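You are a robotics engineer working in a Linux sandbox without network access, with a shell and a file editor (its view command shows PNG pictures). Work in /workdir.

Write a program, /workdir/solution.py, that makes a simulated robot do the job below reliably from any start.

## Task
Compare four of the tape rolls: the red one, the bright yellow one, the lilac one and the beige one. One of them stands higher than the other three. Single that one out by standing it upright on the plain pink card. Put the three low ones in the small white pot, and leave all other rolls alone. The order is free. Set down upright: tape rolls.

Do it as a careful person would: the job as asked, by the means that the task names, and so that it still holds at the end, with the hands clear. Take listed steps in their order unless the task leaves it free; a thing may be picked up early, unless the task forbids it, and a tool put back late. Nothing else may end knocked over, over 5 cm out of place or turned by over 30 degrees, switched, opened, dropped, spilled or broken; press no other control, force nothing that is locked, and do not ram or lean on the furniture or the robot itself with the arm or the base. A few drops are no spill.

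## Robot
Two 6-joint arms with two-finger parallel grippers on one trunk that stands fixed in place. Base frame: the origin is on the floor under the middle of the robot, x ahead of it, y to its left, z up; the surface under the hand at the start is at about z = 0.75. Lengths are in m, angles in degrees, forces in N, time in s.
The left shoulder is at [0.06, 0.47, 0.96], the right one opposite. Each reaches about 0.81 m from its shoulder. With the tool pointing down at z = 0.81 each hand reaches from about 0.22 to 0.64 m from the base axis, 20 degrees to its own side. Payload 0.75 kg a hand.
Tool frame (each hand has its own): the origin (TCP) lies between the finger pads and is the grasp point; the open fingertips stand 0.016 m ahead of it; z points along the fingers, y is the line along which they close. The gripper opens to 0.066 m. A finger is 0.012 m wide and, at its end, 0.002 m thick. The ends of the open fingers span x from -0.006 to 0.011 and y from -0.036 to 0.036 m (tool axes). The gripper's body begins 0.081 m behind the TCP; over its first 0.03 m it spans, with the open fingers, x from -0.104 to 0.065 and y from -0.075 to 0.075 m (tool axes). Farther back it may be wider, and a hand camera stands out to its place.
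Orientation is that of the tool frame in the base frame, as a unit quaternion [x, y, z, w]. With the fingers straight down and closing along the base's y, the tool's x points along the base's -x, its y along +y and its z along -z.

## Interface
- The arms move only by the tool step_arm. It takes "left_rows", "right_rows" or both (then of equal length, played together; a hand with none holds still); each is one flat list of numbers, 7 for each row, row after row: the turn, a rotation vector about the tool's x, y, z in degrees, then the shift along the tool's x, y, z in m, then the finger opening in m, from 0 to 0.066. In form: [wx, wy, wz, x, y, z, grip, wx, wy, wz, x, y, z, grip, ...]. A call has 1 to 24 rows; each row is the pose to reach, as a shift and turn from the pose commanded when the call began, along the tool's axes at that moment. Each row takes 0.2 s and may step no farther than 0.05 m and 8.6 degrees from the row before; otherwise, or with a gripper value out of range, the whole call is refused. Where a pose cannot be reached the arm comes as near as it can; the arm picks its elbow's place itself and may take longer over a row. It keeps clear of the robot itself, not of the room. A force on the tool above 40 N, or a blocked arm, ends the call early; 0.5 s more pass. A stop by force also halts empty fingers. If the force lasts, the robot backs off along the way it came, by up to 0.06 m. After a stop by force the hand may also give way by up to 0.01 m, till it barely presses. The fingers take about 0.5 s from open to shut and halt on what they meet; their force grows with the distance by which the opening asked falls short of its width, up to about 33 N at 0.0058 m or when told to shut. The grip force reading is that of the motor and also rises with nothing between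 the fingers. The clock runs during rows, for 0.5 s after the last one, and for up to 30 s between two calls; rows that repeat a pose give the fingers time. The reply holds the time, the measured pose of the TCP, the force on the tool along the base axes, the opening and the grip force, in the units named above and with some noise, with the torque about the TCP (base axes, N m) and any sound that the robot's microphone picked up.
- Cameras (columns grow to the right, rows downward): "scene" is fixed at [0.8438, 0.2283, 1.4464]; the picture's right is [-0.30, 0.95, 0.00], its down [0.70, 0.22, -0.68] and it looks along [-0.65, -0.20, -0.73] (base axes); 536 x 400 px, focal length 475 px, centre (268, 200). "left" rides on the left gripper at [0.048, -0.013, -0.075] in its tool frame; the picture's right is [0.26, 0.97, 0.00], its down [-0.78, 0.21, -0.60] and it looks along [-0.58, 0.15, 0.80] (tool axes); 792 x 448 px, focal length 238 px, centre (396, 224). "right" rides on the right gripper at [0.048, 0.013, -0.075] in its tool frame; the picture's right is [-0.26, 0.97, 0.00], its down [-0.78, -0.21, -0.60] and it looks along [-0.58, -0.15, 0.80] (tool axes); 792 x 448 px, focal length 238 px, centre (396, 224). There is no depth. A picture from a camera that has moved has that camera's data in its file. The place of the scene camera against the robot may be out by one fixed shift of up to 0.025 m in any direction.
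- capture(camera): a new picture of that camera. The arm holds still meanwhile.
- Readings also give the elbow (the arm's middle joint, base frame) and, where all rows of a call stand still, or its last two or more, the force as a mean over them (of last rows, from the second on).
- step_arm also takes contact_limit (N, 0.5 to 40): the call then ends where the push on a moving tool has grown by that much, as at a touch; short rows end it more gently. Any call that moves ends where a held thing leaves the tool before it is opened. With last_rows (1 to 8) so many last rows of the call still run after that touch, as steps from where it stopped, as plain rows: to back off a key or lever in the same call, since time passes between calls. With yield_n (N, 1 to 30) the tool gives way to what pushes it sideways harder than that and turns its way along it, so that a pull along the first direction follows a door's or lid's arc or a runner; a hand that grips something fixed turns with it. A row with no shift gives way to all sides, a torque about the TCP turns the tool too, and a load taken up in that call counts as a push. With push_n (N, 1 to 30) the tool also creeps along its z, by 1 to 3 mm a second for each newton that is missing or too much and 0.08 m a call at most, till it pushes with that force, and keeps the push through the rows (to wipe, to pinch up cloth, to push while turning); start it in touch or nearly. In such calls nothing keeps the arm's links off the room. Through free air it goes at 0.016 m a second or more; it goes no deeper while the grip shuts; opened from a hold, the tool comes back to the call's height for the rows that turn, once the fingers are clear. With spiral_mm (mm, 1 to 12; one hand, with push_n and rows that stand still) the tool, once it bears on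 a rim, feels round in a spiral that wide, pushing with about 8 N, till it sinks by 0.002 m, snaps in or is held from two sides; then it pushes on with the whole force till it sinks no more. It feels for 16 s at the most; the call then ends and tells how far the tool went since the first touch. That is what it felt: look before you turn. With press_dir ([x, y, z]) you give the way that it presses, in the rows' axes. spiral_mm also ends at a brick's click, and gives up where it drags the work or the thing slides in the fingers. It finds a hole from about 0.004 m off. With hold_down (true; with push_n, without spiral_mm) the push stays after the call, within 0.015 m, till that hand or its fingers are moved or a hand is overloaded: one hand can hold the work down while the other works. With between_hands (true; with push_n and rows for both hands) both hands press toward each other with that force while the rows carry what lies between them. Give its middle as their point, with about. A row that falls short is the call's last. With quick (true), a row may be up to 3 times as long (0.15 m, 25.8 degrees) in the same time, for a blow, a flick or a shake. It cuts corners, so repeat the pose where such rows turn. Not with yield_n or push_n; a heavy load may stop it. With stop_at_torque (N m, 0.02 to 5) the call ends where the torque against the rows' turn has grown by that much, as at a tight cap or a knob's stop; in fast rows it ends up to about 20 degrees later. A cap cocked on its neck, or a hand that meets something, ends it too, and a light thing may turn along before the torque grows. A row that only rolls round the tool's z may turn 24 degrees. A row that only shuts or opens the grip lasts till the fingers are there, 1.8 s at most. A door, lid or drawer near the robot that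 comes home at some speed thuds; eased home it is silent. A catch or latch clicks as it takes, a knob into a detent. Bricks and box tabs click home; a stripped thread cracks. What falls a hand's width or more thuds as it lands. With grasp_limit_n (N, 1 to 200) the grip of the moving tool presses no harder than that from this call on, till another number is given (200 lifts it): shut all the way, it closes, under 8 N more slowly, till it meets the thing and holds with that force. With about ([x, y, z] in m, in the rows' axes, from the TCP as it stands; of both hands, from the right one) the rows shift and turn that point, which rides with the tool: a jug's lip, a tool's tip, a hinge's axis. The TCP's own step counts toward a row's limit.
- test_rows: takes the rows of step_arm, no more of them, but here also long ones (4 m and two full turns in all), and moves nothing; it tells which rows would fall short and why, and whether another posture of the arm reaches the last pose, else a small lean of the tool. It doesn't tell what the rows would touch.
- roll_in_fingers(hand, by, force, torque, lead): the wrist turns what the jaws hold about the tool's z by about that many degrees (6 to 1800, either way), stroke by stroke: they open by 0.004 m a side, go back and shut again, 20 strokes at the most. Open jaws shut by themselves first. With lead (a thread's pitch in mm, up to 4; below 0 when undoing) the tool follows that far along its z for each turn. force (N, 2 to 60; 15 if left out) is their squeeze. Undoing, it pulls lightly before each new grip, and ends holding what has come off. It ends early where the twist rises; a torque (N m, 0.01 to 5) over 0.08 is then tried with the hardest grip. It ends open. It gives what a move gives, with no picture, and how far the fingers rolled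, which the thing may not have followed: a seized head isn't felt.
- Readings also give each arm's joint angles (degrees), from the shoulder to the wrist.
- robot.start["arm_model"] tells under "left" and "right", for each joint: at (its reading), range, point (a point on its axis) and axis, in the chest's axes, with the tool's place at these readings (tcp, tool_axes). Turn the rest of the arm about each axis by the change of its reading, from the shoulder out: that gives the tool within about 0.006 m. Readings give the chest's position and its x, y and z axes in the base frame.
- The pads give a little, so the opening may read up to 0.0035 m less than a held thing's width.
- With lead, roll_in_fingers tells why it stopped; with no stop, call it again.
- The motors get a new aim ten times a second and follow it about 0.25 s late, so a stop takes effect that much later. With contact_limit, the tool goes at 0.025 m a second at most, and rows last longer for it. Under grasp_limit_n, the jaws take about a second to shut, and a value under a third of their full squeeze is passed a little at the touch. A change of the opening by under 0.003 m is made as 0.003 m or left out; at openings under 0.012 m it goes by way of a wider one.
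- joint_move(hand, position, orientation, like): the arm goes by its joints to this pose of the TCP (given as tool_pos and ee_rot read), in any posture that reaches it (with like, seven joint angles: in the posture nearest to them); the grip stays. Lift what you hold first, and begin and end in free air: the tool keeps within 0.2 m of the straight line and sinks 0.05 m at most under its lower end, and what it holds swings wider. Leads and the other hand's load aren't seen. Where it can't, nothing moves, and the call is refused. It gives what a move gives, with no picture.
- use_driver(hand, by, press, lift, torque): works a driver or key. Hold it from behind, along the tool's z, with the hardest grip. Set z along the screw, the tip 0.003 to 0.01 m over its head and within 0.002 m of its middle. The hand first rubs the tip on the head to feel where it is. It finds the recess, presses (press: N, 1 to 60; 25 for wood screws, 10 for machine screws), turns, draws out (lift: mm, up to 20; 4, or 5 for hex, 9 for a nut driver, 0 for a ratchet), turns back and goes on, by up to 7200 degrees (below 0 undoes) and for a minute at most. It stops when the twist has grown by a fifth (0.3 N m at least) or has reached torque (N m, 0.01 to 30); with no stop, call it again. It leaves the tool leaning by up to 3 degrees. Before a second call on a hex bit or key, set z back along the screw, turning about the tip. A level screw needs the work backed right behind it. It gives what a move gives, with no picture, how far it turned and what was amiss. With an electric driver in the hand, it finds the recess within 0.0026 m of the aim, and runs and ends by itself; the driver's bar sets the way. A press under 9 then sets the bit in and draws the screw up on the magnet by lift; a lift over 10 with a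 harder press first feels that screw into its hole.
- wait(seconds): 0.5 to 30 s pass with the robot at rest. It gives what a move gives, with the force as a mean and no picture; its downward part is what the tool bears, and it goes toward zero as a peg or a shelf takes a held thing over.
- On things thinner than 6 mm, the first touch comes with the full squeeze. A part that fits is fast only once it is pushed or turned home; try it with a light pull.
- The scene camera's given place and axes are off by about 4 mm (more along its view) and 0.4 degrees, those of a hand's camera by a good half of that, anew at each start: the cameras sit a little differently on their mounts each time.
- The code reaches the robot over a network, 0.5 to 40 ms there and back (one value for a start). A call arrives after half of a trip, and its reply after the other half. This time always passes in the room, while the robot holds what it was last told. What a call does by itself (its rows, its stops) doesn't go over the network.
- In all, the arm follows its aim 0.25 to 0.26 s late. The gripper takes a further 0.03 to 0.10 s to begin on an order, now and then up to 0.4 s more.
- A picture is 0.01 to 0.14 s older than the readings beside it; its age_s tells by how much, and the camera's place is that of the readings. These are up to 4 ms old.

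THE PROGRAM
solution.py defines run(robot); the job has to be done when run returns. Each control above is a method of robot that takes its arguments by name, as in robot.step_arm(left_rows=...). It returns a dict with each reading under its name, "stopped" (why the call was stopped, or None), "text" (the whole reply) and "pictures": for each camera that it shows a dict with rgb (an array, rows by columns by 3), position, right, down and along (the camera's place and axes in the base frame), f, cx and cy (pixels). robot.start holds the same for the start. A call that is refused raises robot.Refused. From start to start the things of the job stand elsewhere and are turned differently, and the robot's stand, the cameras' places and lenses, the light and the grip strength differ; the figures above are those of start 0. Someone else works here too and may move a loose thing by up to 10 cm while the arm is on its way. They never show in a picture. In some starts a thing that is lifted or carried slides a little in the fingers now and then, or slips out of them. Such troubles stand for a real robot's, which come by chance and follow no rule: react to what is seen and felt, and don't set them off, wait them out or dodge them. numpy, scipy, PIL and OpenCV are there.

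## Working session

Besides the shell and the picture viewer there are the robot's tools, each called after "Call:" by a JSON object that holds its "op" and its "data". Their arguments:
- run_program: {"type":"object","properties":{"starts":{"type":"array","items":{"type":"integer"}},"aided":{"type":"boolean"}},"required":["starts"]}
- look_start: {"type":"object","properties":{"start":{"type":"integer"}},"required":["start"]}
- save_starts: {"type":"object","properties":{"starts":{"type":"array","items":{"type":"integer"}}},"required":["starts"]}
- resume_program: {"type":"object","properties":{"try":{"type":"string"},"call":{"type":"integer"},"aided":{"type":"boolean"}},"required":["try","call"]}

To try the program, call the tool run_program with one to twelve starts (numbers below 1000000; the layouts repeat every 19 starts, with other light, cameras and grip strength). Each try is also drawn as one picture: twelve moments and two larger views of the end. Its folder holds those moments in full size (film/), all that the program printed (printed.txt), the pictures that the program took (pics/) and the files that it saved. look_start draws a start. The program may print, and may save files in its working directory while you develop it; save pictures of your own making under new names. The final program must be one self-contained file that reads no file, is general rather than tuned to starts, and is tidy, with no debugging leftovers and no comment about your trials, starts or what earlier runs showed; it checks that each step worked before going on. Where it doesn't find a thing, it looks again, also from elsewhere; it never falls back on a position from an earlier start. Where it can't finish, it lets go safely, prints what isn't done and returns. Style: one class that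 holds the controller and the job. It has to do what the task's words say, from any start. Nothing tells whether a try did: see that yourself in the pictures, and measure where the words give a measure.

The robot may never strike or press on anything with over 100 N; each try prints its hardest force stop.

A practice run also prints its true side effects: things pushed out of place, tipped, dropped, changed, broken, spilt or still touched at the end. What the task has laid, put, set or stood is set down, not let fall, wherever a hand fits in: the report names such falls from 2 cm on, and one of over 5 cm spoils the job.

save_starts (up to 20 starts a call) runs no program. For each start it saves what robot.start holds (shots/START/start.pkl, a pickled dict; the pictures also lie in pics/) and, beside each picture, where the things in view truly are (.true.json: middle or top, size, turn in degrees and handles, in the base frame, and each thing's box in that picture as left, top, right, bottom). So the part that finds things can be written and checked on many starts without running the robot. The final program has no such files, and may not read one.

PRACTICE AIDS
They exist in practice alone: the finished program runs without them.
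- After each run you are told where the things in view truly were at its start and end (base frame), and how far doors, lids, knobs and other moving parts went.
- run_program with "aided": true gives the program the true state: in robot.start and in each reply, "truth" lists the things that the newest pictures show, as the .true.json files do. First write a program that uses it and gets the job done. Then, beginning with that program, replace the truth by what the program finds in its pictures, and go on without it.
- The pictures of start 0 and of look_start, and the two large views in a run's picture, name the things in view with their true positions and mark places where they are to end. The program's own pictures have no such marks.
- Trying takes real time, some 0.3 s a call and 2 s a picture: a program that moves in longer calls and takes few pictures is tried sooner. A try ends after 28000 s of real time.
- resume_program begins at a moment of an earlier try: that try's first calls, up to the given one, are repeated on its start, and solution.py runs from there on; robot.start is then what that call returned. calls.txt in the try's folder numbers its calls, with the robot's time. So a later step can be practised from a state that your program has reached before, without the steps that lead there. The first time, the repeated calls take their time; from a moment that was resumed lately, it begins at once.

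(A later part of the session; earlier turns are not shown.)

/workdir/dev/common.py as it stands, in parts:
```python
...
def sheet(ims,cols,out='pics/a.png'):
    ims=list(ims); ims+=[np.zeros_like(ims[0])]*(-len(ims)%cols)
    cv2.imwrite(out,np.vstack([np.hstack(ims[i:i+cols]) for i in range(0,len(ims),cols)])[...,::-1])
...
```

Call:
{"op": "run_program", "data": {"starts": [7], "aided": true}}

```text
start 7: the program ran to its end; ended at 73 s after 73 calls; force stops 4, the hardest at 56 N; side effects: white cup was pushed out of place; picture: runs/008_start7/film.png
truly, at the start (base frame, m): wide map tape roll middle [0.335, 0.047, 0.772], turned 88.0 degrees; pink journalling card middle [0.475, -0.017, 0.75], turned -23.0 degrees; spare red tape roll middle [0.332, 0.201, 0.757], turned 6.0 degrees; white cup top [0.354, -0.039, 0.754], turned -167.0 degrees; spare lilac tape roll middle [0.462, -0.265, 0.757], turned -27.0 degrees; spare mustard tape roll middle [0.386, -0.22, 0.757], turned -160.0 degrees; small white pot middle [0.354, -0.039, 0.785], turned -167.0 degrees; curl of backing paper middle [0.616, 0.062, 0.753], its own corners [[0.645, 0.072, 0.75], [0.597, 0.035, 0.75], [0.597, 0.035, 0.756], [0.645, 0.072, 0.756]], 77% lying open; bead page marker middle [0.642, -0.021, 0.755], turned to 0.4 degrees (shut -100.0, open 100.0); bead page marker middle [0.643, -0.038, 0.755], turned to 0.4 degrees (shut -100.0, open 100.0); double-sided tape roll middle [0.588, -0.338, 0.754], turned 177.0 degrees; pen cap middle [0.549, 0.34, 0.756], turned -88.0 degrees; small kraft tape roll middle [0.66, -0.223, 0.756], turned -168.0 degrees
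truly, at the end (base frame, m): wide map tape roll middle [0.335, 0.047, 0.772], turned 88.0 degrees; pink journalling card middle [0.475, -0.017, 0.75], turned -23.0 degrees; spare red tape roll middle [0.332, 0.201, 0.757], turned 6.0 degrees; white cup top [0.443, -0.232, 0.763], turned 141.0 degrees; spare lilac tape roll middle [0.464, -0.263, 0.757], turned -35.0 degrees; spare mustard tape roll middle [0.441, -0.226, 0.768], turned 169.0 degrees; small white pot middle [0.435, -0.223, 0.791], turned 141.0 degrees; double-sided tape roll middle [0.588, -0.338, 0.754], turned 177.0 degrees; small kraft tape roll middle [0.66, -0.223, 0.756], turned -168.0 degrees; playground photo middle [0.661, -0.308, 0.751], its own corners [[0.599, -0.281, 0.751], [0.613, -0.356, 0.751], [0.723, -0.335, 0.751], [0.709, -0.26, 0.751]], 100% lying open; botanical book page middle [0.658, -0.328, 0.75], its own corners [[0.57, -0.29, 0.75], [0.605, -0.408, 0.75], [0.747, -0.366, 0.75], [0.712, -0.248, 0.75]], 100% lying open; black tape roll middle [0.719, -0.217, 0.756], turned 145.0 degrees; bead page marker middle [0.643, -0.038, 0.755], turned to 0.4 degrees (shut -100.0, open 100.0); navy tape roll middle [0.715, -0.294, 0.757], turned -74.0 degrees; bead page marker middle [0.642, -0.021, 0.755], turned to 0.4 degrees (shut -100.0, open 100.0); poem page middle [0.685, -0.406, 0.751], its own corners [[0.633, -0.295, 0.751], [0.566, -0.435, 0.75], [0.737, -0.515, 0.763], [0.805, -0.378, 0.75]], 100% lying open
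truly, parts that move: bead page marker turns from -100 (shut) to 100 (open) degrees: 0.4 at the start, 0.4 to 0.4 on the way, 0.4 at the end; bead page marker turns from -100 (shut) to 100 (open) degrees: 0.4 at the start, 0.4 to 0.4 on the way, 0.4 at the end; checked page turns from 0 (shut) to 180 (open) degrees: -0 at the start, -0 to -0 on the way, -0 at the end; tea-stained page turns from 0 (shut) to 180 (open) degrees: -0 at the start, -0 to -0 on the way, -0 at the end; blue page turns from 0 (shut) to 180 (open) degrees: -0 at the start, -0 to -0 on the way, -0 at the end; squared page turns from 0 (shut) to 180 (open) degrees: 180 at the start, 180 to 180 on the way, 180 at the end; bead page marker turns from -100 (shut) to 100 (open) degrees: 0.4 at the start, 0.4 to 0.4 on the way, 0.4 at the end
```

```bash
cd /workdir; cut -c1-150 runs/008_start7/dbg.txt | head -75
cat > dev/show.py <<'E'
from common import *
L=pickle.load(open(f'runs/{sys.argv[1]}/log.pkl','rb')); idx=eval(sys.argv[2]) if len(sys.argv)>2 else range(len(L)); cols=int(sys.argv[3]) if len(sys.argv)>3 else 5
ims=[]
for i in idx:
    if i>=len(L): break
    e=L[i]; im=e['pic']['rgb']; im=im[20:300,240:556].copy() if e['cam']!='scene' else cv2.resize(im,(316,280))
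    cv2.putText(im,f"{i} {e.get('name','')} {e.get('tag','')}",(3,14),0,.5,(0,255,255),1,cv2.LINE_AA); ims.append(im)
sheet(ims,cols)
E
python3 dev/show.py 008_start7 "range(3,23)"
```

```text
right t 5.7 goal [ 0.3876 -0.2188  0.8909] err [-3.8 -2.2 -4.5] [-0.8  0.8 -0. ] F [-8.0, -7.9, 1.6] w 0.066 0.1  [0.07 0.55 0.19] [0.16 0.92 0.53]
  see yellow match 0.94 seen 1.00 [ 0.3894 -0.2246  0.7605] shift [ 3.4 -4.6 -4.5] err [ 3.  -0.7  0. ]
right t 8.2 goal [ 0.391  -0.2234  0.8064] err [-2.5 -2.4 -4.7] [-0.3  0.4  0.1] F [2.1, 1.0, 6.5] w 0.066 0.0  [0.07 0.7  0.46] [0.16 0.84 0.38]
  see yellow match 0.92 seen 1.00 [ 0.3883 -0.2231  0.763 ] shift [-1.1  1.4  2.5] err [ 3.2 -0.6 -0. ]
right t 9.2 goal [ 0.3898 -0.222   0.7869] err [ 0.1 -1.1 -1. ] [-0.2  0.3  0.1] F [-7.9, -6.7, 4.8] w 0.066 0.0  [0.07 0.81 0.46] [0.16 0.77 0.38]
right t 10.0 goal [ 0.3898 -0.222   0.7869] err [ 0.8 -0.7 -1.5] [-0.2  0.1 -0.5] F [7.6, 5.4, -3.5] w 0.066 0.1  [0.07 0.81 0.46] [0.16 0.77 0.38]
right t 10.7 goal [ 0.3898 -0.222   0.7869] err [ 0.8 -0.6 -2.9] [-0.  -0.2  0.4] F [9.1, 7.6, -5.1] w 0.066 0.0  [0.07 0.81 0.46] [0.16 0.77 0.38]
  see yellow match 0.89 seen 1.00 [ 0.3879 -0.2225  0.7631] shift [-0.4  0.6  0. ] err [ 3.1 -0.7  0. ]
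right t 12.0 goal [ 0.3895 -0.2213  0.771 ] err [0.5 0.3 0. ] [ 0.1 -0.2 -0.4] F [-0.4, -1.6, 4.9] w 0.066 0.0  [0.07 0.8  0.46] [0.16 0.78 0.38]
GRIP out 0.0424 12.7
  TRUTH yellow [0.386, -0.22, 0.757] 0 [0.75, 0.765]
right t 16.4 goal [ 0.3892 -0.2214  0.7989] err [ 0.4 -0.6 -3. ] [-0.1 -0.  -0.4] F [3.2, 1.3, -8.7] w 0.0424 15.8  [0.07 0.98 0.46] [0.16 0.87 0.38]
  TRUTH yellow [0.386, -0.22, 0.785] 0 [0.777, 0.792]
right t 17.6 goal [ 0.3892 -0.2214  0.8789] err [-0.9 -0.6 -2. ] [-0.3  0.3  0.3] F [1.3, 0.5, -8.6] w 0.0424 16.3  [0.07 1.08 0.48] [0.16 0.93 0.39]
  TRUTH yellow [0.384, -0.219, 0.865] 0 [0.858, 0.873]
right t 19.5 goal [ 0.3551 -0.0374  0.8859] err [-1.6 -2.5  0.3] [-0.3  0.  -0.1] F [-11.0, -16.2, -1.0] w 0.0424 15.5  [0.1  0.87 0.83] [0.15 1.05 0.
  see pot match 0.84 seen 0.64 [ 0.3595 -0.0462  0.8205] shift [ 5.5 -7.2  0.5] err [ 2.1 -0.2 -0. ]
  TRUTH yellow [0.348, -0.037, 0.875] 1 [0.867, 0.883]
right t 21.2 goal [ 0.3607 -0.0446  0.8564] err [-0.3 -1.3 -2.7] [-0.5  0.1  0. ] F [2.2, 2.8, 5.5] w 0.0424 16.0  [0.11 0.99 0.86] [0.15 0.99 0.57]
right t 21.9 goal [ 0.3607 -0.0446  0.8564] err [-0.6 -0.4 -3.3] [-0.2  0.2  0. ] F [7.4, 12.3, -3.0] w 0.0424 16.5  [0.11 0.99 0.86] [0.15 0.99 0.57]
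right t 22.7 goal [ 0.3607 -0.0446  0.8564] err [1.8 2.6 1.9] [ 0.3 -0.1  0.1] F [-3.0, -2.7, -5.9] w 0.0424 16.3  [0.11 0.99 0.86] [0.15 0.99 0.57]
  see pot match 0.80 seen 0.63 [ 0.3587 -0.0449  0.8193] shift [-0.9  1.4 -1.2] err [ 2.1 -0.4 -0. ]
right t 24.1 goal [ 0.3598 -0.0433  0.8352] err [ 1.9  0.8 -0.4] [ 0.2 -0.1  0.3] F [3.1, 1.6, 5.2] w 0.0424 16.1  [0.11 1.07 0.74] [0.15 0.94 0.64]
right t 24.8 goal [ 0.3598 -0.0433  0.8352] err [ 0.5 -0.5 -0.7] [-0.2  0.2 -0.2] F [3.6, 3.0, -3.8] w 0.0424 15.8  [0.11 1.07 0.74] [0.15 0.94 0.64]
  TRUTH yellow [0.355, -0.041, 0.824] 2 [0.815, 0.832]
  TRUTH pot [0.354, -0.039, 0.785] 0 [0.75, 0.82]
right t 25.8 goal [ 0.3598 -0.0433  0.8232] err [ 0.2 -0.  -0.9] [-0.3  0.1 -0.6] F [1.0, 2.1, 5.1] w 0.0424 15.6  [0.11 1.19 0.59] [0.15 0.88 0.72]
  TRUTH yellow [0.355, -0.04, 0.811] 2 [0.803, 0.82]
  TRUTH pot [0.354, -0.039, 0.785] 0 [0.75, 0.82]
right t 26.6 goal [ 0.3598 -0.0433  0.8172] err [-0.5  1.2 -0.5] [-0.1  0.   0.1] F [2.6, 2.1, 5.9] w 0.0424 15.6  [0.11 1.19 0.44] [0.15 0.88 0.8 ]
right t 27.3 goal [ 0.3598 -0.0433  0.8172] err [-0.8  1.1 -1.3] [ 0.  -0.1  0.3] F [8.5, 13.7, -2.1] w 0.0421 15.3  [0.11 1.19 0.44] [0.15 0.88 0.8 ]
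  TRUTH yellow [0.355, -0.039, 0.805] 2 [0.797, 0.814]
  TRUTH pot [0.354, -0.04, 0.785] 1 [0.75, 0.821]
right t 28.1 goal [ 0.3598 -0.0433  0.8112] err [0.3 1.8 5.2] [ 0.6 -0.6  0.3] F [2.2, 4.5, 14.5] w 0.0421 15.7  [0.11 1.19 0.44] [0.15 0.88 0.8 ]
right t 28.8 goal [ 0.3598 -0.0433  0.8112] err [0.8 2.3 5.3] [ 0.5 -0.3  0.3] F [-10.7, -12.6, 5.9] w 0.0421 15.4  [0.11 0.99 0.44] [0.15 0.98 0.8 ]
  TRUTH yellow [0.356, -0.038, 0.806] 2 [0.797, 0.814]
  TRUTH pot [0.355, -0.039, 0.786] 1 [0.75, 0.822]
RELEASE 0.0437 
  TRUTH yellow [0.357, -0.036, 0.762] 1 [0.754, 0.77]
  TRUTH pot [0.355, -0.039, 0.786] 1 [0.75, 0.821]
right t 36.5 goal [ 0.3598 -0.0433  0.8952] err [ 2.3 -0.4 -5.9] [-0.4  0.3  0.2] F [0.1, 1.0, -9.0] w 0.0437 0.2  [0.11 1.39 0.25] [0.15 1.21 0.69]
  TRUTH yellow [0.356, -0.041, 0.834] 2 [0.825, 0.842]
  TRUTH pot [0.355, -0.043, 0.857] 2 [0.821, 0.894]
right t 38.9 goal [ 0.4637 -0.2641  0.8909] err [-2.2 -1.6 -2.1] [-0.3  0.2 -0.4] F [16.1, 8.6, -2.7] w 0.0437 0.1  [0.13 1.34 0.52] [0.16 1.18 0.54]
  see lilac match 0.06 seen 1.00 [ 0.4676 -0.2534  0.7554] shift [ 5.6 11.6 -9.6] err [ 1.8 -0.9  0. ]
right t 41.4 goal [ 0.4694 -0.2525  0.8013] err [13.7  3.9 33. ] [ 1.7 -3.8 -0.1] F [-15.2, -9.8, 30.4] w 0.0439 0.0  [ 0.02 -0.22  0.52] [0.23 1.72 0
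  see lilac match 0.02 seen 1.00 [ 0.4674 -0.2531  0.7519] shift [-0.2  0.3 -3.5] err [ 1.8 -0.9  0. ]
right t 43.3 goal [ 0.4692 -0.2523  0.7758] err [10.   8.  20.1] [ 1.7 -2.5  0.1] F [-2.5, -0.7, -4.4] w 0.0 0.0 stopped in row 5 (right hand): the fo
right t 44.4 goal [ 0.4692 -0.2523  0.7758] err [ 9.7  7.2 20. ] [ 1.6 -2.4 -0.2] F [3.3, 3.8, 25.2] w 0.0 0.0  [ 0.02 -1.12  0.14] [0.23 1.72 0.75]
right t 45.3 goal [ 0.4692 -0.2523  0.7758] err [ 9.7  6.9 20.1] [ 1.6 -2.3 -0.1] F [-1.1, 2.5, 32.2] w 0.0 0.0  [ 0.02 -2.03 -0.24] [0.23 1.72 0.96]
  see lilac match 0.04 seen 0.99 [ 0.4697 -0.2543  0.7476] shift [ 2.3 -1.2 -4.3] err [ 1.5 -1.2  0. ]
right t 46.6 goal [ 0.4714 -0.2534  0.7526] err [ 7.4  8.4 42.9] [ 1.5 -2.7 -0.1] F [-8.0, -4.6, -0.8] w 0.0 0.0 stopped in row 4 (right hand): the fo
right t 47.7 goal [ 0.4714 -0.2534  0.7526] err [ 7.5  8.4 43. ] [ 1.6 -2.6 -0.3] F [-7.4, -4.3, -0.2] w 0.0 0.1 stopped in row 4 (right hand): the fo
right t 48.8 goal [ 0.4714 -0.2534  0.7526] err [ 8.2  8.7 42.9] [ 1.9 -2.9 -0.5] F [-4.1, -2.2, 0.4] w 0.0 0.1 stopped in row 3 (right hand): the for
GRIP in 0.0034 0.0
  TRUTH lilac [0.463, -0.262, 0.758] 0 [0.75, 0.765]
right t 56.4 goal [ 0.4805 -0.2446  0.8279] err [ -3.1  -0.5 -11.3] [-0.5  1.2  0.3] F [-2.9, -1.5, -8.9] w 0.0055 0.1  [ 0.02 -1.43 -0.21] [0.23 1.72
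  TRUTH lilac [0.463, -0.262, 0.757] 0 [0.75, 0.765]
right t 57.7 goal [ 0.4805 -0.2446  0.9079] err [ -2.   -0.9 -10.9] [-0.6  1.2  0.5] F [0.6, 0.5, -10.4] w 0.0055 0.0  [ 0.02 -0.89 -0.13] [0.23 1.72 
  TRUTH lilac [0.463, -0.262, 0.757] 0 [0.75, 0.765]
NOT HELD
right t 59.2 goal [ 0.4805 -0.2446  0.9079] err [ 0.2 -1.8 -3.8] [-0.5  0.6 -0.3] F [3.4, 1.9, -9.4] w 0.0055 0.0  [ 0.02 -0.63 -0.13] [0.23 1.72 1.02
right t 59.9 goal [ 0.4647 -0.2611  0.8909] err [-3.5 -2.  -6.9] [-0.8  1.2  0.5] F [16.1, 8.9, -4.2] w 0.0055 0.2  [ 0.04 -0.32  0.  ] [0.24 1.72 0.9
  see lilac match 0.04 seen 1.00 [ 0.4611 -0.2503  0.7684] shift [-1.9 11.7  3.4] err [ 1.2 -0.5  0. ]
right t 62.6 goal [ 0.4548 -0.2339  0.8143] err [ -7.1  -2.4 -12.9] [-0.9  1.3  0.2] F [-0.1, 0.6, 7.2] w 0.0055 0.1  [0.15 0.19 0.4 ] [0.18 1.43 0.73
  see lilac match 0.10 seen 0.51 [ 0.4558 -0.2495  0.7801] shift [-5.3  0.8 11.7] err [ 1.3 -0.5  0. ]
right t 64.0 goal [ 0.4495 -0.2331  0.804 ] err [-0.6  0.9 -1.1] [-0.1  0.1 -0.3] F [12.5, 7.1, -7.2] w 0.0055 0.0  [0.15 0.27 0.34] [0.18 1.48 0.76]
right t 64.9 goal [ 0.4495 -0.2331  0.804 ] err [ 0.5 -0.2  0.3] [-0.1 -0.   0.1] F [13.4, 9.9, -7.0] w 0.0055 0.1  [0.15 0.27 0.34] [0.18 1.48 0.76]
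  see lilac match 0.12 seen 0.53 [ 0.4505 -0.2469  0.7964] shift [-5.3  2.6 16.3] err [ 1.1 -0.7  0. ]
right t 65.9 goal [ 0.4442 -0.2305  0.8023] err [-0.2  0.8  0.9] [ 0.2 -0.1  0.3] F [13.8, 8.9, -7.7] w 0.0057 0.1  [0.17 0.27 0.38] [0.17 1.48 0.73]
right t 66.7 goal [ 0.4442 -0.2305  0.8023] err [ 3.8  2.2 -1.1] [ 0.3 -0.3 -0.1] F [-12.5, -6.8, 1.8] w 0.0057 0.0  [0.17 0.27 0.38] [0.17 1.48 0.73]
right t 67.4 goal [ 0.4442 -0.2305  0.8023] err [ 0.4 -2.2  0.2] [-0.   0.2 -0.2] F [12.1, 8.0, -9.6] w 0.0057 0.0  [0.17 0.23 0.43] [0.17 1.46 0.71]
GRIP wall 0.0 9.3
  TRUTH lilac [0.463, -0.261, 0.758] 0 [0.75, 0.765]
right t 70.3 goal [ 0.4438 -0.233   0.8343] err [3.1 2.2 6.5] [ 0.4 -0.4 -0.2] F [0.6, 0.4, -8.6] w 0.0 9.3  [0.17 0.05 0.07] [0.17 1.36 0.51]
```

View /workdir/pics/a.png

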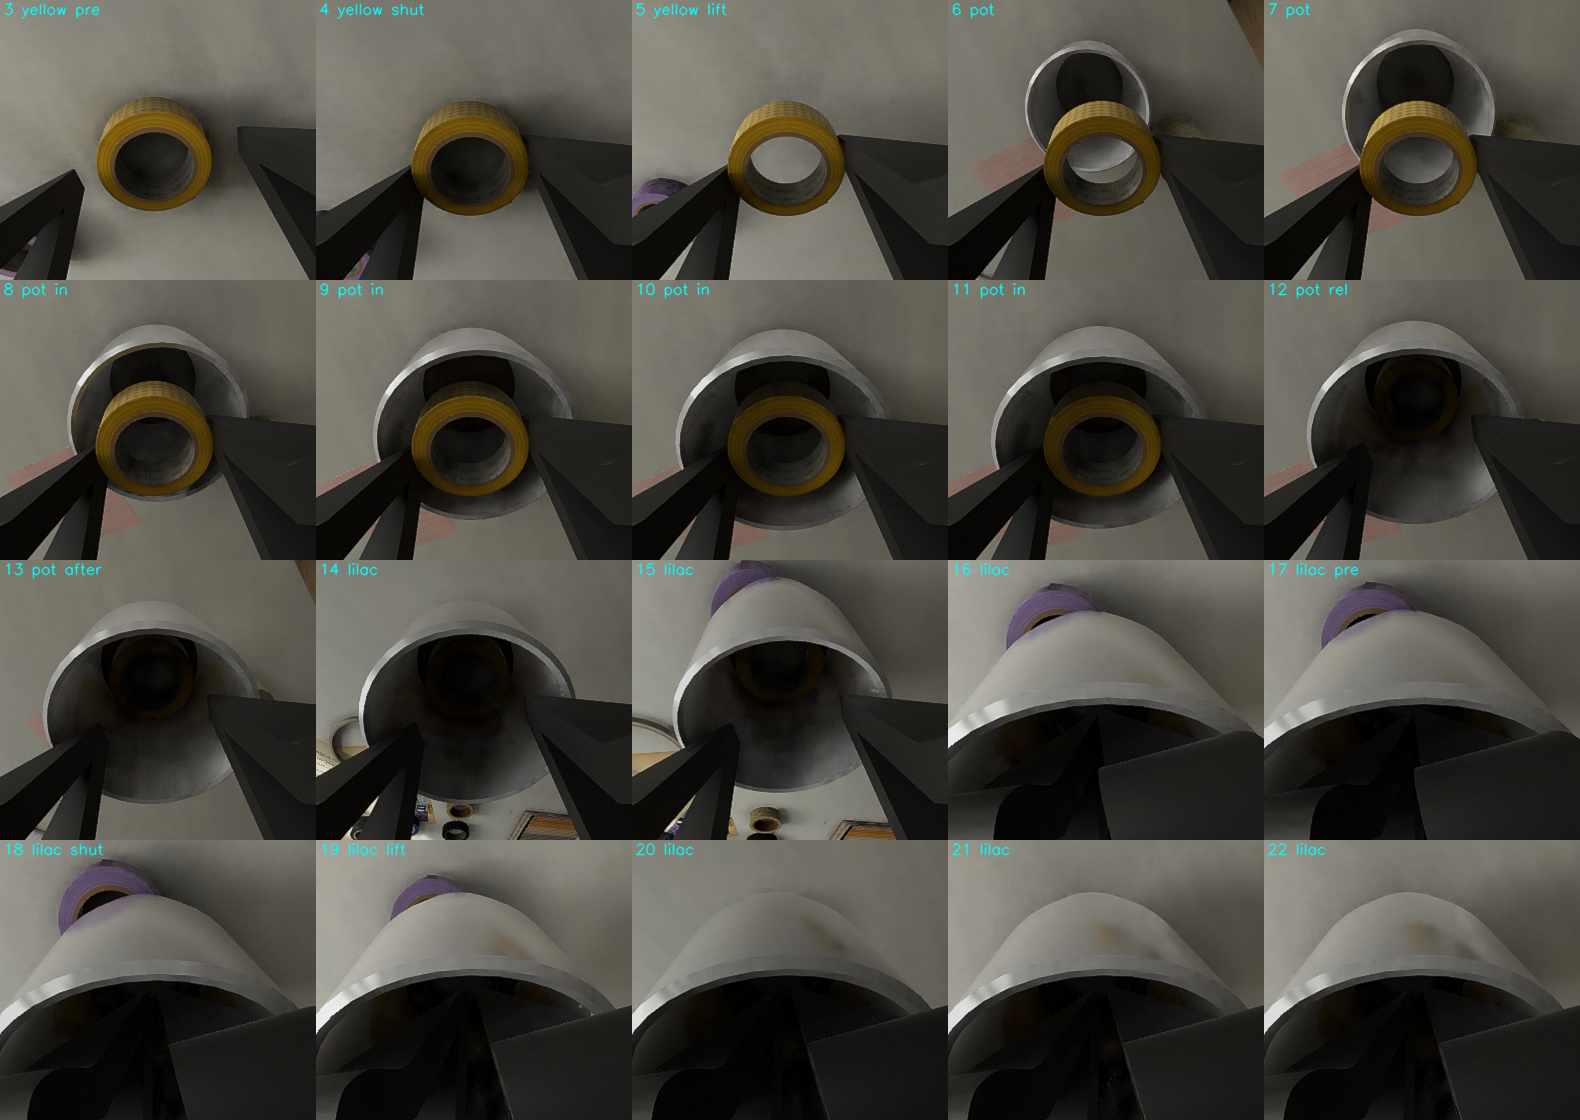

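```bash
cd /workdir; ls; ls dev runs; cat dev/motion.py
```

```text
dev
dump.py
pics
runs
shots
solution.py
start0
dev:
base.py
common.py
e1.py
e2.py
e3.py
e4.py
e5.py
exp.py
kin.py
mont.py
motion.py
show.py
t1.py
t10.py
t2.py
t3.py
t4.py
t5.py
t6.py
t7.py
t8.py
t9.py
vision.py

runs:
002_start0
003_start0
004_start0
005_start0
005_start5
006_start12
006_start18
006_start3
006_start6
008_start7
import pickle
import cv2
import numpy as np
from scipy.spatial.transform import Rotation

JOINTS = [0, 1, 3, 4, 5, 6]
OPEN = 0.066
UP = np.array([0.0, 0.0, 1.0])


def turn(vector):
    return Rotation.from_rotvec(vector).as_matrix()


def rotvec(matrix):
    return Rotation.from_matrix(matrix).as_rotvec()


def attitude(yaw, lean, side=0.0):
    return turn([0, 0, yaw]) @ turn([0, -lean, 0]) @ turn([side, 0, 0]) @ np.diag([-1.0, 1.0, -1.0])


def dbg(*a):
    print(*a, file=open('dbg.txt', 'a'))


class M:
    def __init__(self, robot):
        self.robot = robot
        self.state = robot.start
        self.log = []
        self.truth = {}
        chest = np.array(robot.start["chest position"])
        self.chain, self.aim, self.grip, self.sag, self.play = {}, {}, {}, {}, {}
        for hand in ("left", "right"):
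            m = robot.start["arm_model"][hand]
            axes = np.array(m["axis"])[JOINTS]
            self.chain[hand] = dict(
                at=np.radians(m["at"])[JOINTS], range=np.radians(m["range"])[JOINTS],
                point=np.array(m["point"])[JOINTS] + chest, axis=axes / np.linalg.norm(axes, axis=1)[:, None],
                tcp=np.array(m["tcp"]) + chest, rot=Rotation.from_matrix(np.array(m["tool_axes"]).T).as_matrix())
            self.aim[hand] = self.pose(hand)
            self.grip[hand] = OPEN
            self.sag[hand] = np.radians([0, 0.4, 0, 0, 0, 0])
            self.play[hand] = np.radians([0.2, 1.0, 0.42, 0.2, 0.25, 0.2])
        self.note(robot.start)

    def note(self, reply):
        for t in reply.get("truth") or []:
            self.truth[t["name"]] = t
        if "left_tool_pos" in reply:
            self.state = reply
        return reply

    def forward(self, hand, q):
        c = self.chain[hand]
        rot, shift, axes, points = np.eye(3), np.zeros(3), [], []
        for axis, point, step in zip(c["axis"], c["point"], turn(c["axis"] * (q - c["at"])[:, None])):
            axes.append(rot @ axis)
            points.append(rot @ point + shift)
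            shift = shift + rot @ (point - step @ point)
            rot = rot @ step
        tcp = rot @ c["tcp"] + shift
        axes = np.array(axes)
        return tcp, rot @ c["rot"], np.vstack([np.cross(axes, tcp - points).T, axes.T])

    def inverse(self, hand, pos, rot, q):
        limits = self.chain[hand]["range"]
        for _ in range(40):
            p, r, jac = self.forward(hand, q)
            error = np.r_[pos - p, rotvec(rot @ r.T)]
            if np.abs(error).max() < 2e-5:
                return q, True
            step = np.linalg.solve(jac.T @ jac + 1e-5 * np.eye(6), jac.T @ error)
            q = np.clip(q + step * min(1.0, 0.4 / np.abs(step).max()), limits[:, 0] + 0.06, limits[:, 1] - 0.06)
        return q, False

    def joints(self, hand):
        q = np.radians(self.state[hand + "_joint angles"])[JOINTS]
        p, _, jac = self.forward(hand, q)
        weight = 5.0
        a = np.vstack([jac[:3] * weight, np.eye(6)])
        b = np.r_[(self.state[hand + "_tool_pos"] - p) * weight, np.zeros(6)]
        return q + np.linalg.lstsq(a, b, rcond=None)[0]

    def pose(self, hand):
        return np.array(self.state[hand + "_tool_pos"]), self.forward(hand, self.joints(hand))[1]

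    def move(self, hand, path, step=0.03, grip=None, hold=0, learn=True, **options):
        if grip is not None:
            self.grip[hand] = grip
        q = self.joints(hand)
        pos, rot = self.pose(hand)
        q_aim = self.inverse(hand, *self.aim[hand], q)[0]
        lag = q - q_aim
        run, anchor = np.zeros(6), q.copy()
        aims = []
        for goal, goal_rot in path:
            spin = rotvec(rot.T @ goal_rot)
            n = int(max(1, np.ceil(np.linalg.norm(goal - pos) / step), np.ceil(np.linalg.norm(spin) / np.radians(7))))
            for k in range(1, n + 1):
                q = self.inverse(hand, pos + (goal - pos) * k / n, rot @ turn(spin * k / n), q)[0]
                change = q - anchor
                moving = np.abs(change) > np.radians([0.05, 0.05, 0.08, 0.2, 0.15, 0.3])
                run = np.where(moving, np.where(run * change > 0, run, 0) + change, run)
                anchor = np.where(moving, q, anchor)
                lag = np.where(moving, self.sag[hand] - np.sign(change) * self.play[hand], lag)
                aims.append(self.forward(hand, anchor - lag)[:2])
            pos, rot = np.array(goal, float), goal_rot
        reply = self.send(hand, aims + aims[-1:] * hold, **options)
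        if learn and not reply["stopped"]:
            miss = self.joints(hand) - anchor
            sure = np.abs(run) > np.radians(0.5)
            self.sag[hand] += np.where(sure, 0.45 * miss, 0)
            self.play[hand] = np.clip(self.play[hand] - np.where(sure, 0.25 * miss * np.sign(run), 0), 0.001, 0.03)
        p, r = self.pose(hand)
        dbg(hand, 't', reply['t'], 'goal', np.round(pos, 4), 'err', np.round((p - pos) * 1000, 1), np.round(np.degrees(rotvec(r @ rot.T)), 1),
              'F', reply[hand + '_contact_force'], 'w', reply[hand + '_width'], reply[hand + '_grip_force'], reply['stopped'] or '', np.degrees(self.sag[hand][:3]).round(2), np.degrees(self.play[hand][:3]).round(2))
        return reply

    def send(self, hand, aims, **options):
        fine = []
        pos, rot = self.aim[hand]
        for p, r in aims:
            spin = rotvec(rot.T @ r)
            n = int(max(1, np.ceil(np.linalg.norm(p - pos) / 0.048), np.ceil(np.linalg.norm(spin) / np.radians(8.2))))
            fine += [(pos + (p - pos) * k / n, rot @ turn(spin * k / n)) for k in range(1, n + 1)]
            pos, rot = p, r
        while fine:
            batch, fine = fine[:22], fine[22:]
            pos, rot = self.aim[hand]
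            rows = [float(v) for p, r in batch for v in (*np.degrees(rotvec(rot.T @ r)), *(rot.T @ (p - pos)), self.grip[hand])]
            reply = self.note(self.robot.step_arm(**{hand + "_rows": rows}, **options))
            self.aim[hand] = batch[-1]
            if reply["stopped"]:
                self.aim[hand] = self.pose(hand)
                break
        return reply

    def bearing(self, hand, pos):
        d = np.array(pos[:2]) - self.chain[hand]["point"][1, :2]
        return np.arctan2(d[1], d[0]), np.linalg.norm(d)

    def least_lean(self, hand, pos, limit=0.595):
        far = self.bearing(hand, pos)[1]
        for lean in np.radians(np.arange(0, 70)):
            if np.hypot(far - 0.2 * np.sin(lean), pos[2] + 0.2 * np.cos(lean) - 0.96) <= limit:
                break
        return lean

    def cap(self, c, **tag):
        rep = self.note(self.robot.capture(camera=c))
        self.log.append(dict(tag, cam=c, pic=rep['pictures'][c], truth=rep.get('truth'),
                             state={k: v for k, v in self.state.items() if k not in ('pictures', 'truth', 'text', 'arm_model')}))
        return rep['pictures'][c]

    def save(self):
        pickle.dump(self.log, open('log.pkl', 'wb'))

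NAMES={'beige':'wide map tape roll','card':'pink journalling card','pot':'small white pot','red':'spare red tape roll','lilac':'spare lilac tape roll','yellow':'spare mustard tape roll'}
```

```bash
cd /workdir; cat dev/vision.py
```

```text
from types import SimpleNamespace

import cv2
import numpy as np
from scipy.spatial.transform import Rotation

UP = np.array([0.0, 0.0, 1.0])
TABLE = 0.75
ROLL_RADIUS = 0.0215
POT_HEIGHT = 0.070
POT_WALL = [(0.0354, 0.001), (0.0353, 0.012), (0.0351, 0.024), (0.0347, 0.032), (0.0342, 0.040), (0.0331, 0.048),
            (0.0317, 0.056), (0.0300, 0.064)]
POT_RINGS = [(0.0333, 0.0, "rise"), (0.0262, 0.066, "rise")]
TINT = {"red": (1, -1, 0), "yellow": (0.4, 0.4, -0.8), "lilac": (0.3, -1.5, 1.2), "beige": (1.2, 0.3, -1.5), "card": (2, -1.4, -0.6),
        "pot": (0, 0, 0)}
HOLE = {"red": 0.0147, "yellow": 0.0147, "lilac": 0.0147, "beige": 0.0135}
CORE = 0.00175
TIP = dict(z=0.0157, x0=-0.0017, x1=0.0082, y=0.0, thick=0.0017, s0=0.356, s1=0.197, inner=0.098, outer=0.454)


def turn(vector):
    return Rotation.from_rotvec(vector).as_matrix()


def unit(v):
    return v / np.linalg.norm(v, axis=-1, keepdims=True)


def project(view, points):
    c = (points - view.eye) @ view.axes.T
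    return view.centre + view.f * c[..., :2] / np.maximum(c[..., 2:], 1e-3)


def rays(view, pixels):
    xy = (np.asarray(pixels, float) - view.centre) / view.f
    return np.concatenate([xy, np.ones(xy.shape[:-1] + (1,))], -1) @ view.axes


def on_plane(view, pixels, z):
    d = rays(view, pixels)
    return view.eye + d * (z - view.eye[2]) / np.minimum(d[..., 2:], -1e-3)


def sample(image, pixels):
    p = pixels.astype(np.float32)
    return cv2.remap(image, p[..., 0], p[..., 1], cv2.INTER_LINEAR, borderMode=cv2.BORDER_CONSTANT)


def make_view(picture, eye=None, axes=None, hidden=()):
    view = SimpleNamespace(
        eye=np.array(picture["position"] if eye is None else eye, float),
        axes=np.array([picture[k] for k in ("right", "down", "along")] if axes is None else axes, float),
        f=picture["f"], centre=np.array([picture["cx"], picture["cy"]]) - 0.5)
    rgb = picture["rgb"].astype(np.float32)
    view.free = np.zeros(rgb.shape[:2], np.float32)
    view.free[2:-2, 2:-2] = 1
    for body in hidden:
        hide(view, body)
    grid = np.stack(np.meshgrid(np.arange(0.28, 0.6, 0.005), np.arange(-0.32, 0.32, 0.005), [TABLE]), -1)[:, :, 0]
    pixels = project(view, grid)
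    colours = sample(rgb, pixels)[sample(view.free, pixels) > 0.9]
    if len(colours) < 200:
        colours = rgb[::4, ::4][view.free[::4, ::4] > 0]
    plain = (colours.min(1) > 0.7 * colours.max(1)) & (colours.max(1) < 245) & (colours.min(1) > 60)
    white = np.median(colours[plain] / colours[plain].mean(1, keepdims=True), 0) if plain.sum() > 20 else np.ones(3)
    view.level = float(np.median(colours[plain])) if plain.sum() > 20 else 128.0
    view.glare = (rgb.min(2) > 235).astype(np.float32)
    view.rgb = cv2.GaussianBlur(rgb / white.astype(np.float32), (0, 0), 0.6)
    return view


def hide(view, body, margin=4):
    hull = cv2.convexHull(np.clip(project(view, body), -3000, 3000).round().astype(np.int32))
    cv2.fillConvexPoly(view.free, hull, 0)
    cv2.polylines(view.free, [hull], True, 0, 2 * margin)


def finger(width, side, depths, tip=TIP):
    """Corners of a finger's sections in the tool frame: [depth, corner, xyz]."""
    d = np.asarray(depths, float)
    inner = width / 2 + tip["y"] + tip["inner"] * d
    outer = width / 2 + tip["y"] + tip["thick"] + tip["outer"] * np.minimum(d, 0.06)
    back, front = tip["x0"] - tip["s0"] * d, tip["x1"] + tip["s1"] * d
    corners = [(back, inner), (front, inner), (front, outer), (back, outer)]
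    return np.stack([np.stack([x, side * y, tip["z"] - d], -1) for x, y in corners], 1)


def find_edges(view, points, tangents, outward, kinds, tint, reach):
    """Searches across a projected contour; gives the edge pixels, the normals and the edges' strengths."""
    pixels = project(view, points)
    along = unit(project(view, points + 1e-4 * tangents) - pixels)
    normal = along[:, ::-1] * [1, -1]
    normal *= np.where(((project(view, points + 1e-4 * outward) - pixels) * normal).sum(1) < 0, -1, 1)[:, None]
    steps = np.arange(-reach - 1, reach + 1.01, 0.5)
    line = pixels[:, None] + steps[None, :, None] * normal[:, None]
    colour = sum(sample(view.rgb, line + k * along[:, None]) for k in (-1, 0, 1)) / 3
    slope = (colour[:, 2:] - colour[:, :-2]) * (128 / view.level)
    light, hue = slope.mean(2), slope @ np.array(tint, np.float32)
    kinds = np.asarray(kinds)[:, None]
    strength = np.select(
        [kinds == "rise", kinds == "tint", kinds == "untint", kinds == "beige"],
        [light, hue, -hue, np.hypot(np.maximum(-hue, 0), 0.6 * light)], np.abs(light))
    steps = steps[1:-1]
    peak = (strength[:, 1:-1] >= strength[:, :-2]) & (strength[:, 1:-1] > strength[:, 2:]) & (strength[:, 1:-1] > 0)
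    rank = peak * np.sqrt(np.abs(strength[:, 1:-1])) * np.exp(-0.5 * (steps[1:-1] / reach) ** 2)
    i, k = np.arange(len(points)), rank.argmax(1) + 1
    a, b, c = strength[i, k - 1], strength[i, k], strength[i, k + 1]
    found = pixels + (steps[k] + 0.25 * np.clip((a - c) / np.minimum(a - 2 * b + c, -1e-6), -1, 1))[:, None] * normal
    seen = (sample(view.free, pixels[None])[0] > 0.99) & (sample(view.free, found[None])[0] > 0.99)
    return found, normal, np.where(peak[i, k - 1] & seen, b, 0), seen


def pixel_slopes(view, points, normal):
    """How far a contour point moves along its normal in the picture for a shift in space."""
    c = (points - view.eye) @ view.axes.T
    return view.f / c[:, 2:] * np.c_[normal, -(normal * c[:, :2]).sum(1) / c[:, 2]] @ view.axes


def contour(view, name, top, axis, height, inside=True):
    """The visible edges of a roll or the pot: points, tangents, outward directions, kinds and depths."""
    u = unit(np.cross(axis, np.eye(3)[np.argmin(np.abs(axis))]))
    angles = np.linspace(0, 2 * np.pi, 72, endpoint=False)[:, None]
    radial = np.cos(angles) * u + np.sin(angles) * np.cross(axis, u)
    if name == "pot":
        wall, rings, kind = POT_WALL, POT_RINGS[:2 if inside else 1], "any"
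    else:
        wall, kind = [(ROLL_RADIUS, 0.0), (ROLL_RADIUS, height)], "beige" if name == "beige" else "untint"
        rings = [(HOLE[name], 0.0, "rise")] + ([] if name == "beige" else [(HOLE[name] + CORE, 0.0, "tint")])
    parts = []
    if (view.eye - top) @ axis > 0:
        for radius, depth, ring_kind in rings:
            p = top + radius * radial - depth * axis
            exit_ = p + (view.eye - p) * (depth / ((view.eye - p) @ axis))[:, None]
            keep = np.linalg.norm(exit_ - top, axis=1) < (rings[0][0] - 0.002 if depth else 1)
            parts += [(p[i], np.cross(axis, radial[i]), radial[i], ring_kind, depth) for i in np.flatnonzero(keep)]
    skin = np.array([top + r * radial - d * axis for r, d in wall])
    hull = cv2.convexHull(project(view, skin).reshape(-1, 2).astype(np.float32), returnPoints=False)[:, 0]
    for a, b in zip(hull, np.roll(hull, -1)):
        (ia, ka), (ib, kb) = divmod(a, 72), divmod(b, 72)
        n = 1 if ia == ib else max(1, int(abs(wall[ia][1] - wall[ib][1]) / 0.003))
        for s in (np.arange(n) + 0.5) / n:
            parts.append((skin[ia, ka] * (1 - s) + skin[ib, kb] * s, unit(skin[ib, kb] - skin[ia, ka]), radial[ka], kind,
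                          wall[ia][1] * (1 - s) + wall[ib][1] * s))
    return [np.array(column) for column in zip(*parts)]


def fit(view, name, top, height, axis=UP, tilt=0.03, rise=1e-4, floor=None, inside=True, reach=0.004):
    """Fits a roll or the pot to the picture's edges; tilt, rise and floor are the spreads of the priors."""
    top, axis0, height0, foot0 = np.array(top, float), axis, height, top[2] - height
    basis = np.linalg.svd(axis0[None])[2][1:]
    scale = view.f / max((top - view.eye) @ view.axes[2], 0.02)
    for span in (1, 1, 0.6, 0.6, 0.35, 0.25, 0.25):
        window = max(1.5, round(2 * span * reach * scale) / 2)
        points, tangents, outward, kinds, depth = contour(view, name, top, axis, height, inside)
        found, normal, strength, seen = find_edges(view, points, tangents, outward, kinds, TINT[name], window)
        slopes = pixel_slopes(view, points, normal)
        jac = np.c_[slopes, np.cross(points - top, slopes) @ basis.T, -(slopes @ axis) * depth / height]
        miss = ((found - project(view, points)) * normal).sum(1)
        prior = [np.r_[np.eye(3)[k], 0, 0, 0] / 0.05 for k in range(3)]
        prior += [np.eye(6)[3] / tilt, np.eye(6)[4] / tilt, np.eye(6)[5] / rise]
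        aim = [0, 0, 0, *(basis @ np.cross(axis, axis0) / tilt), (height0 - height) / rise]
        if floor:
            prior.append((np.eye(6)[2] - np.eye(6)[5]) / floor)
            aim.append((foot0 - top[2] + height) / floor)
        step = np.zeros(6)
        for _ in range(4):
            weight = np.sqrt(np.clip(strength / 10, 0, 1) / (1 + ((miss - jac @ step) / (0.3 * window)) ** 2))
            a = np.vstack([jac * weight[:, None], prior])
            step = np.linalg.solve(a.T @ a, a.T @ np.r_[miss * weight, aim])
        top, axis, height = top + step[:3], turn(step[3:5] @ basis) @ axis, float(np.clip(height + step[5], 0.005, 0.08))
    good = (strength > 3) & (np.abs(miss - jac @ step) < max(0.7, 0.0005 * scale))
    return SimpleNamespace(name=name, top=top, axis=axis, height=height, seen=seen.mean(), scale=scale,
                           match=good.sum() / max(seen.sum(), 1), spread=np.sqrt(np.diag(np.linalg.inv(a.T @ a))),
                           dbg=(points, found, good, kinds, miss - jac @ step, depth, strength))


def mount_error(view, width):
    """Shift of a hand camera on its mount, from the fingers' outline; the view is in the tool frame."""
    points, tangents, outward = [], [], []
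    for side in (-1, 1):
        corners = finger(width, side, np.arange(0.002, 0.031, 0.001))
        for k, out in ((0, -1), (2, 1)):
            points += list(corners[:, k])
            tangents += [unit(corners[-1, k] - corners[0, k])] * len(corners)
            outward += [(out, 0.5 * out * side, 0)] * len(corners)
        end = finger(width, side, [0])[0]
        points += list(np.linspace(end[0], end[1], 14)[2:-2])
        tangents += [(1, 0, 0)] * 10
        outward += [(0, -side, 1)] * 10
    points, tangents, outward = (np.array(a, float) for a in (points, tangents, outward))
    shift = np.zeros(3)
    for window in (12, 12, 8, 5, 3, 2):
        found, normal, strength, _ = find_edges(view, points - shift, tangents, outward, ["rise"] * len(points), (0, 0, 0), window)
        jac = -pixel_slopes(view, points - shift, normal)
        miss, step = ((found - project(view, points - shift)) * normal).sum(1), np.zeros(3)
        for _ in range(4):
            weight = np.sqrt(np.clip(strength / 20, 0, 1) / (1 + ((miss - jac @ step) / (0.3 * window)) ** 2))
            a = np.vstack([jac * weight[:, None], np.eye(3) / 0.004])
            step = np.linalg.solve(a.T @ a, a.T @ np.r_[miss * weight, -shift / 0.004])
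        shift += step
    return shift, np.mean((strength > 5) & (np.abs(miss - jac @ step) < 0.8))
```

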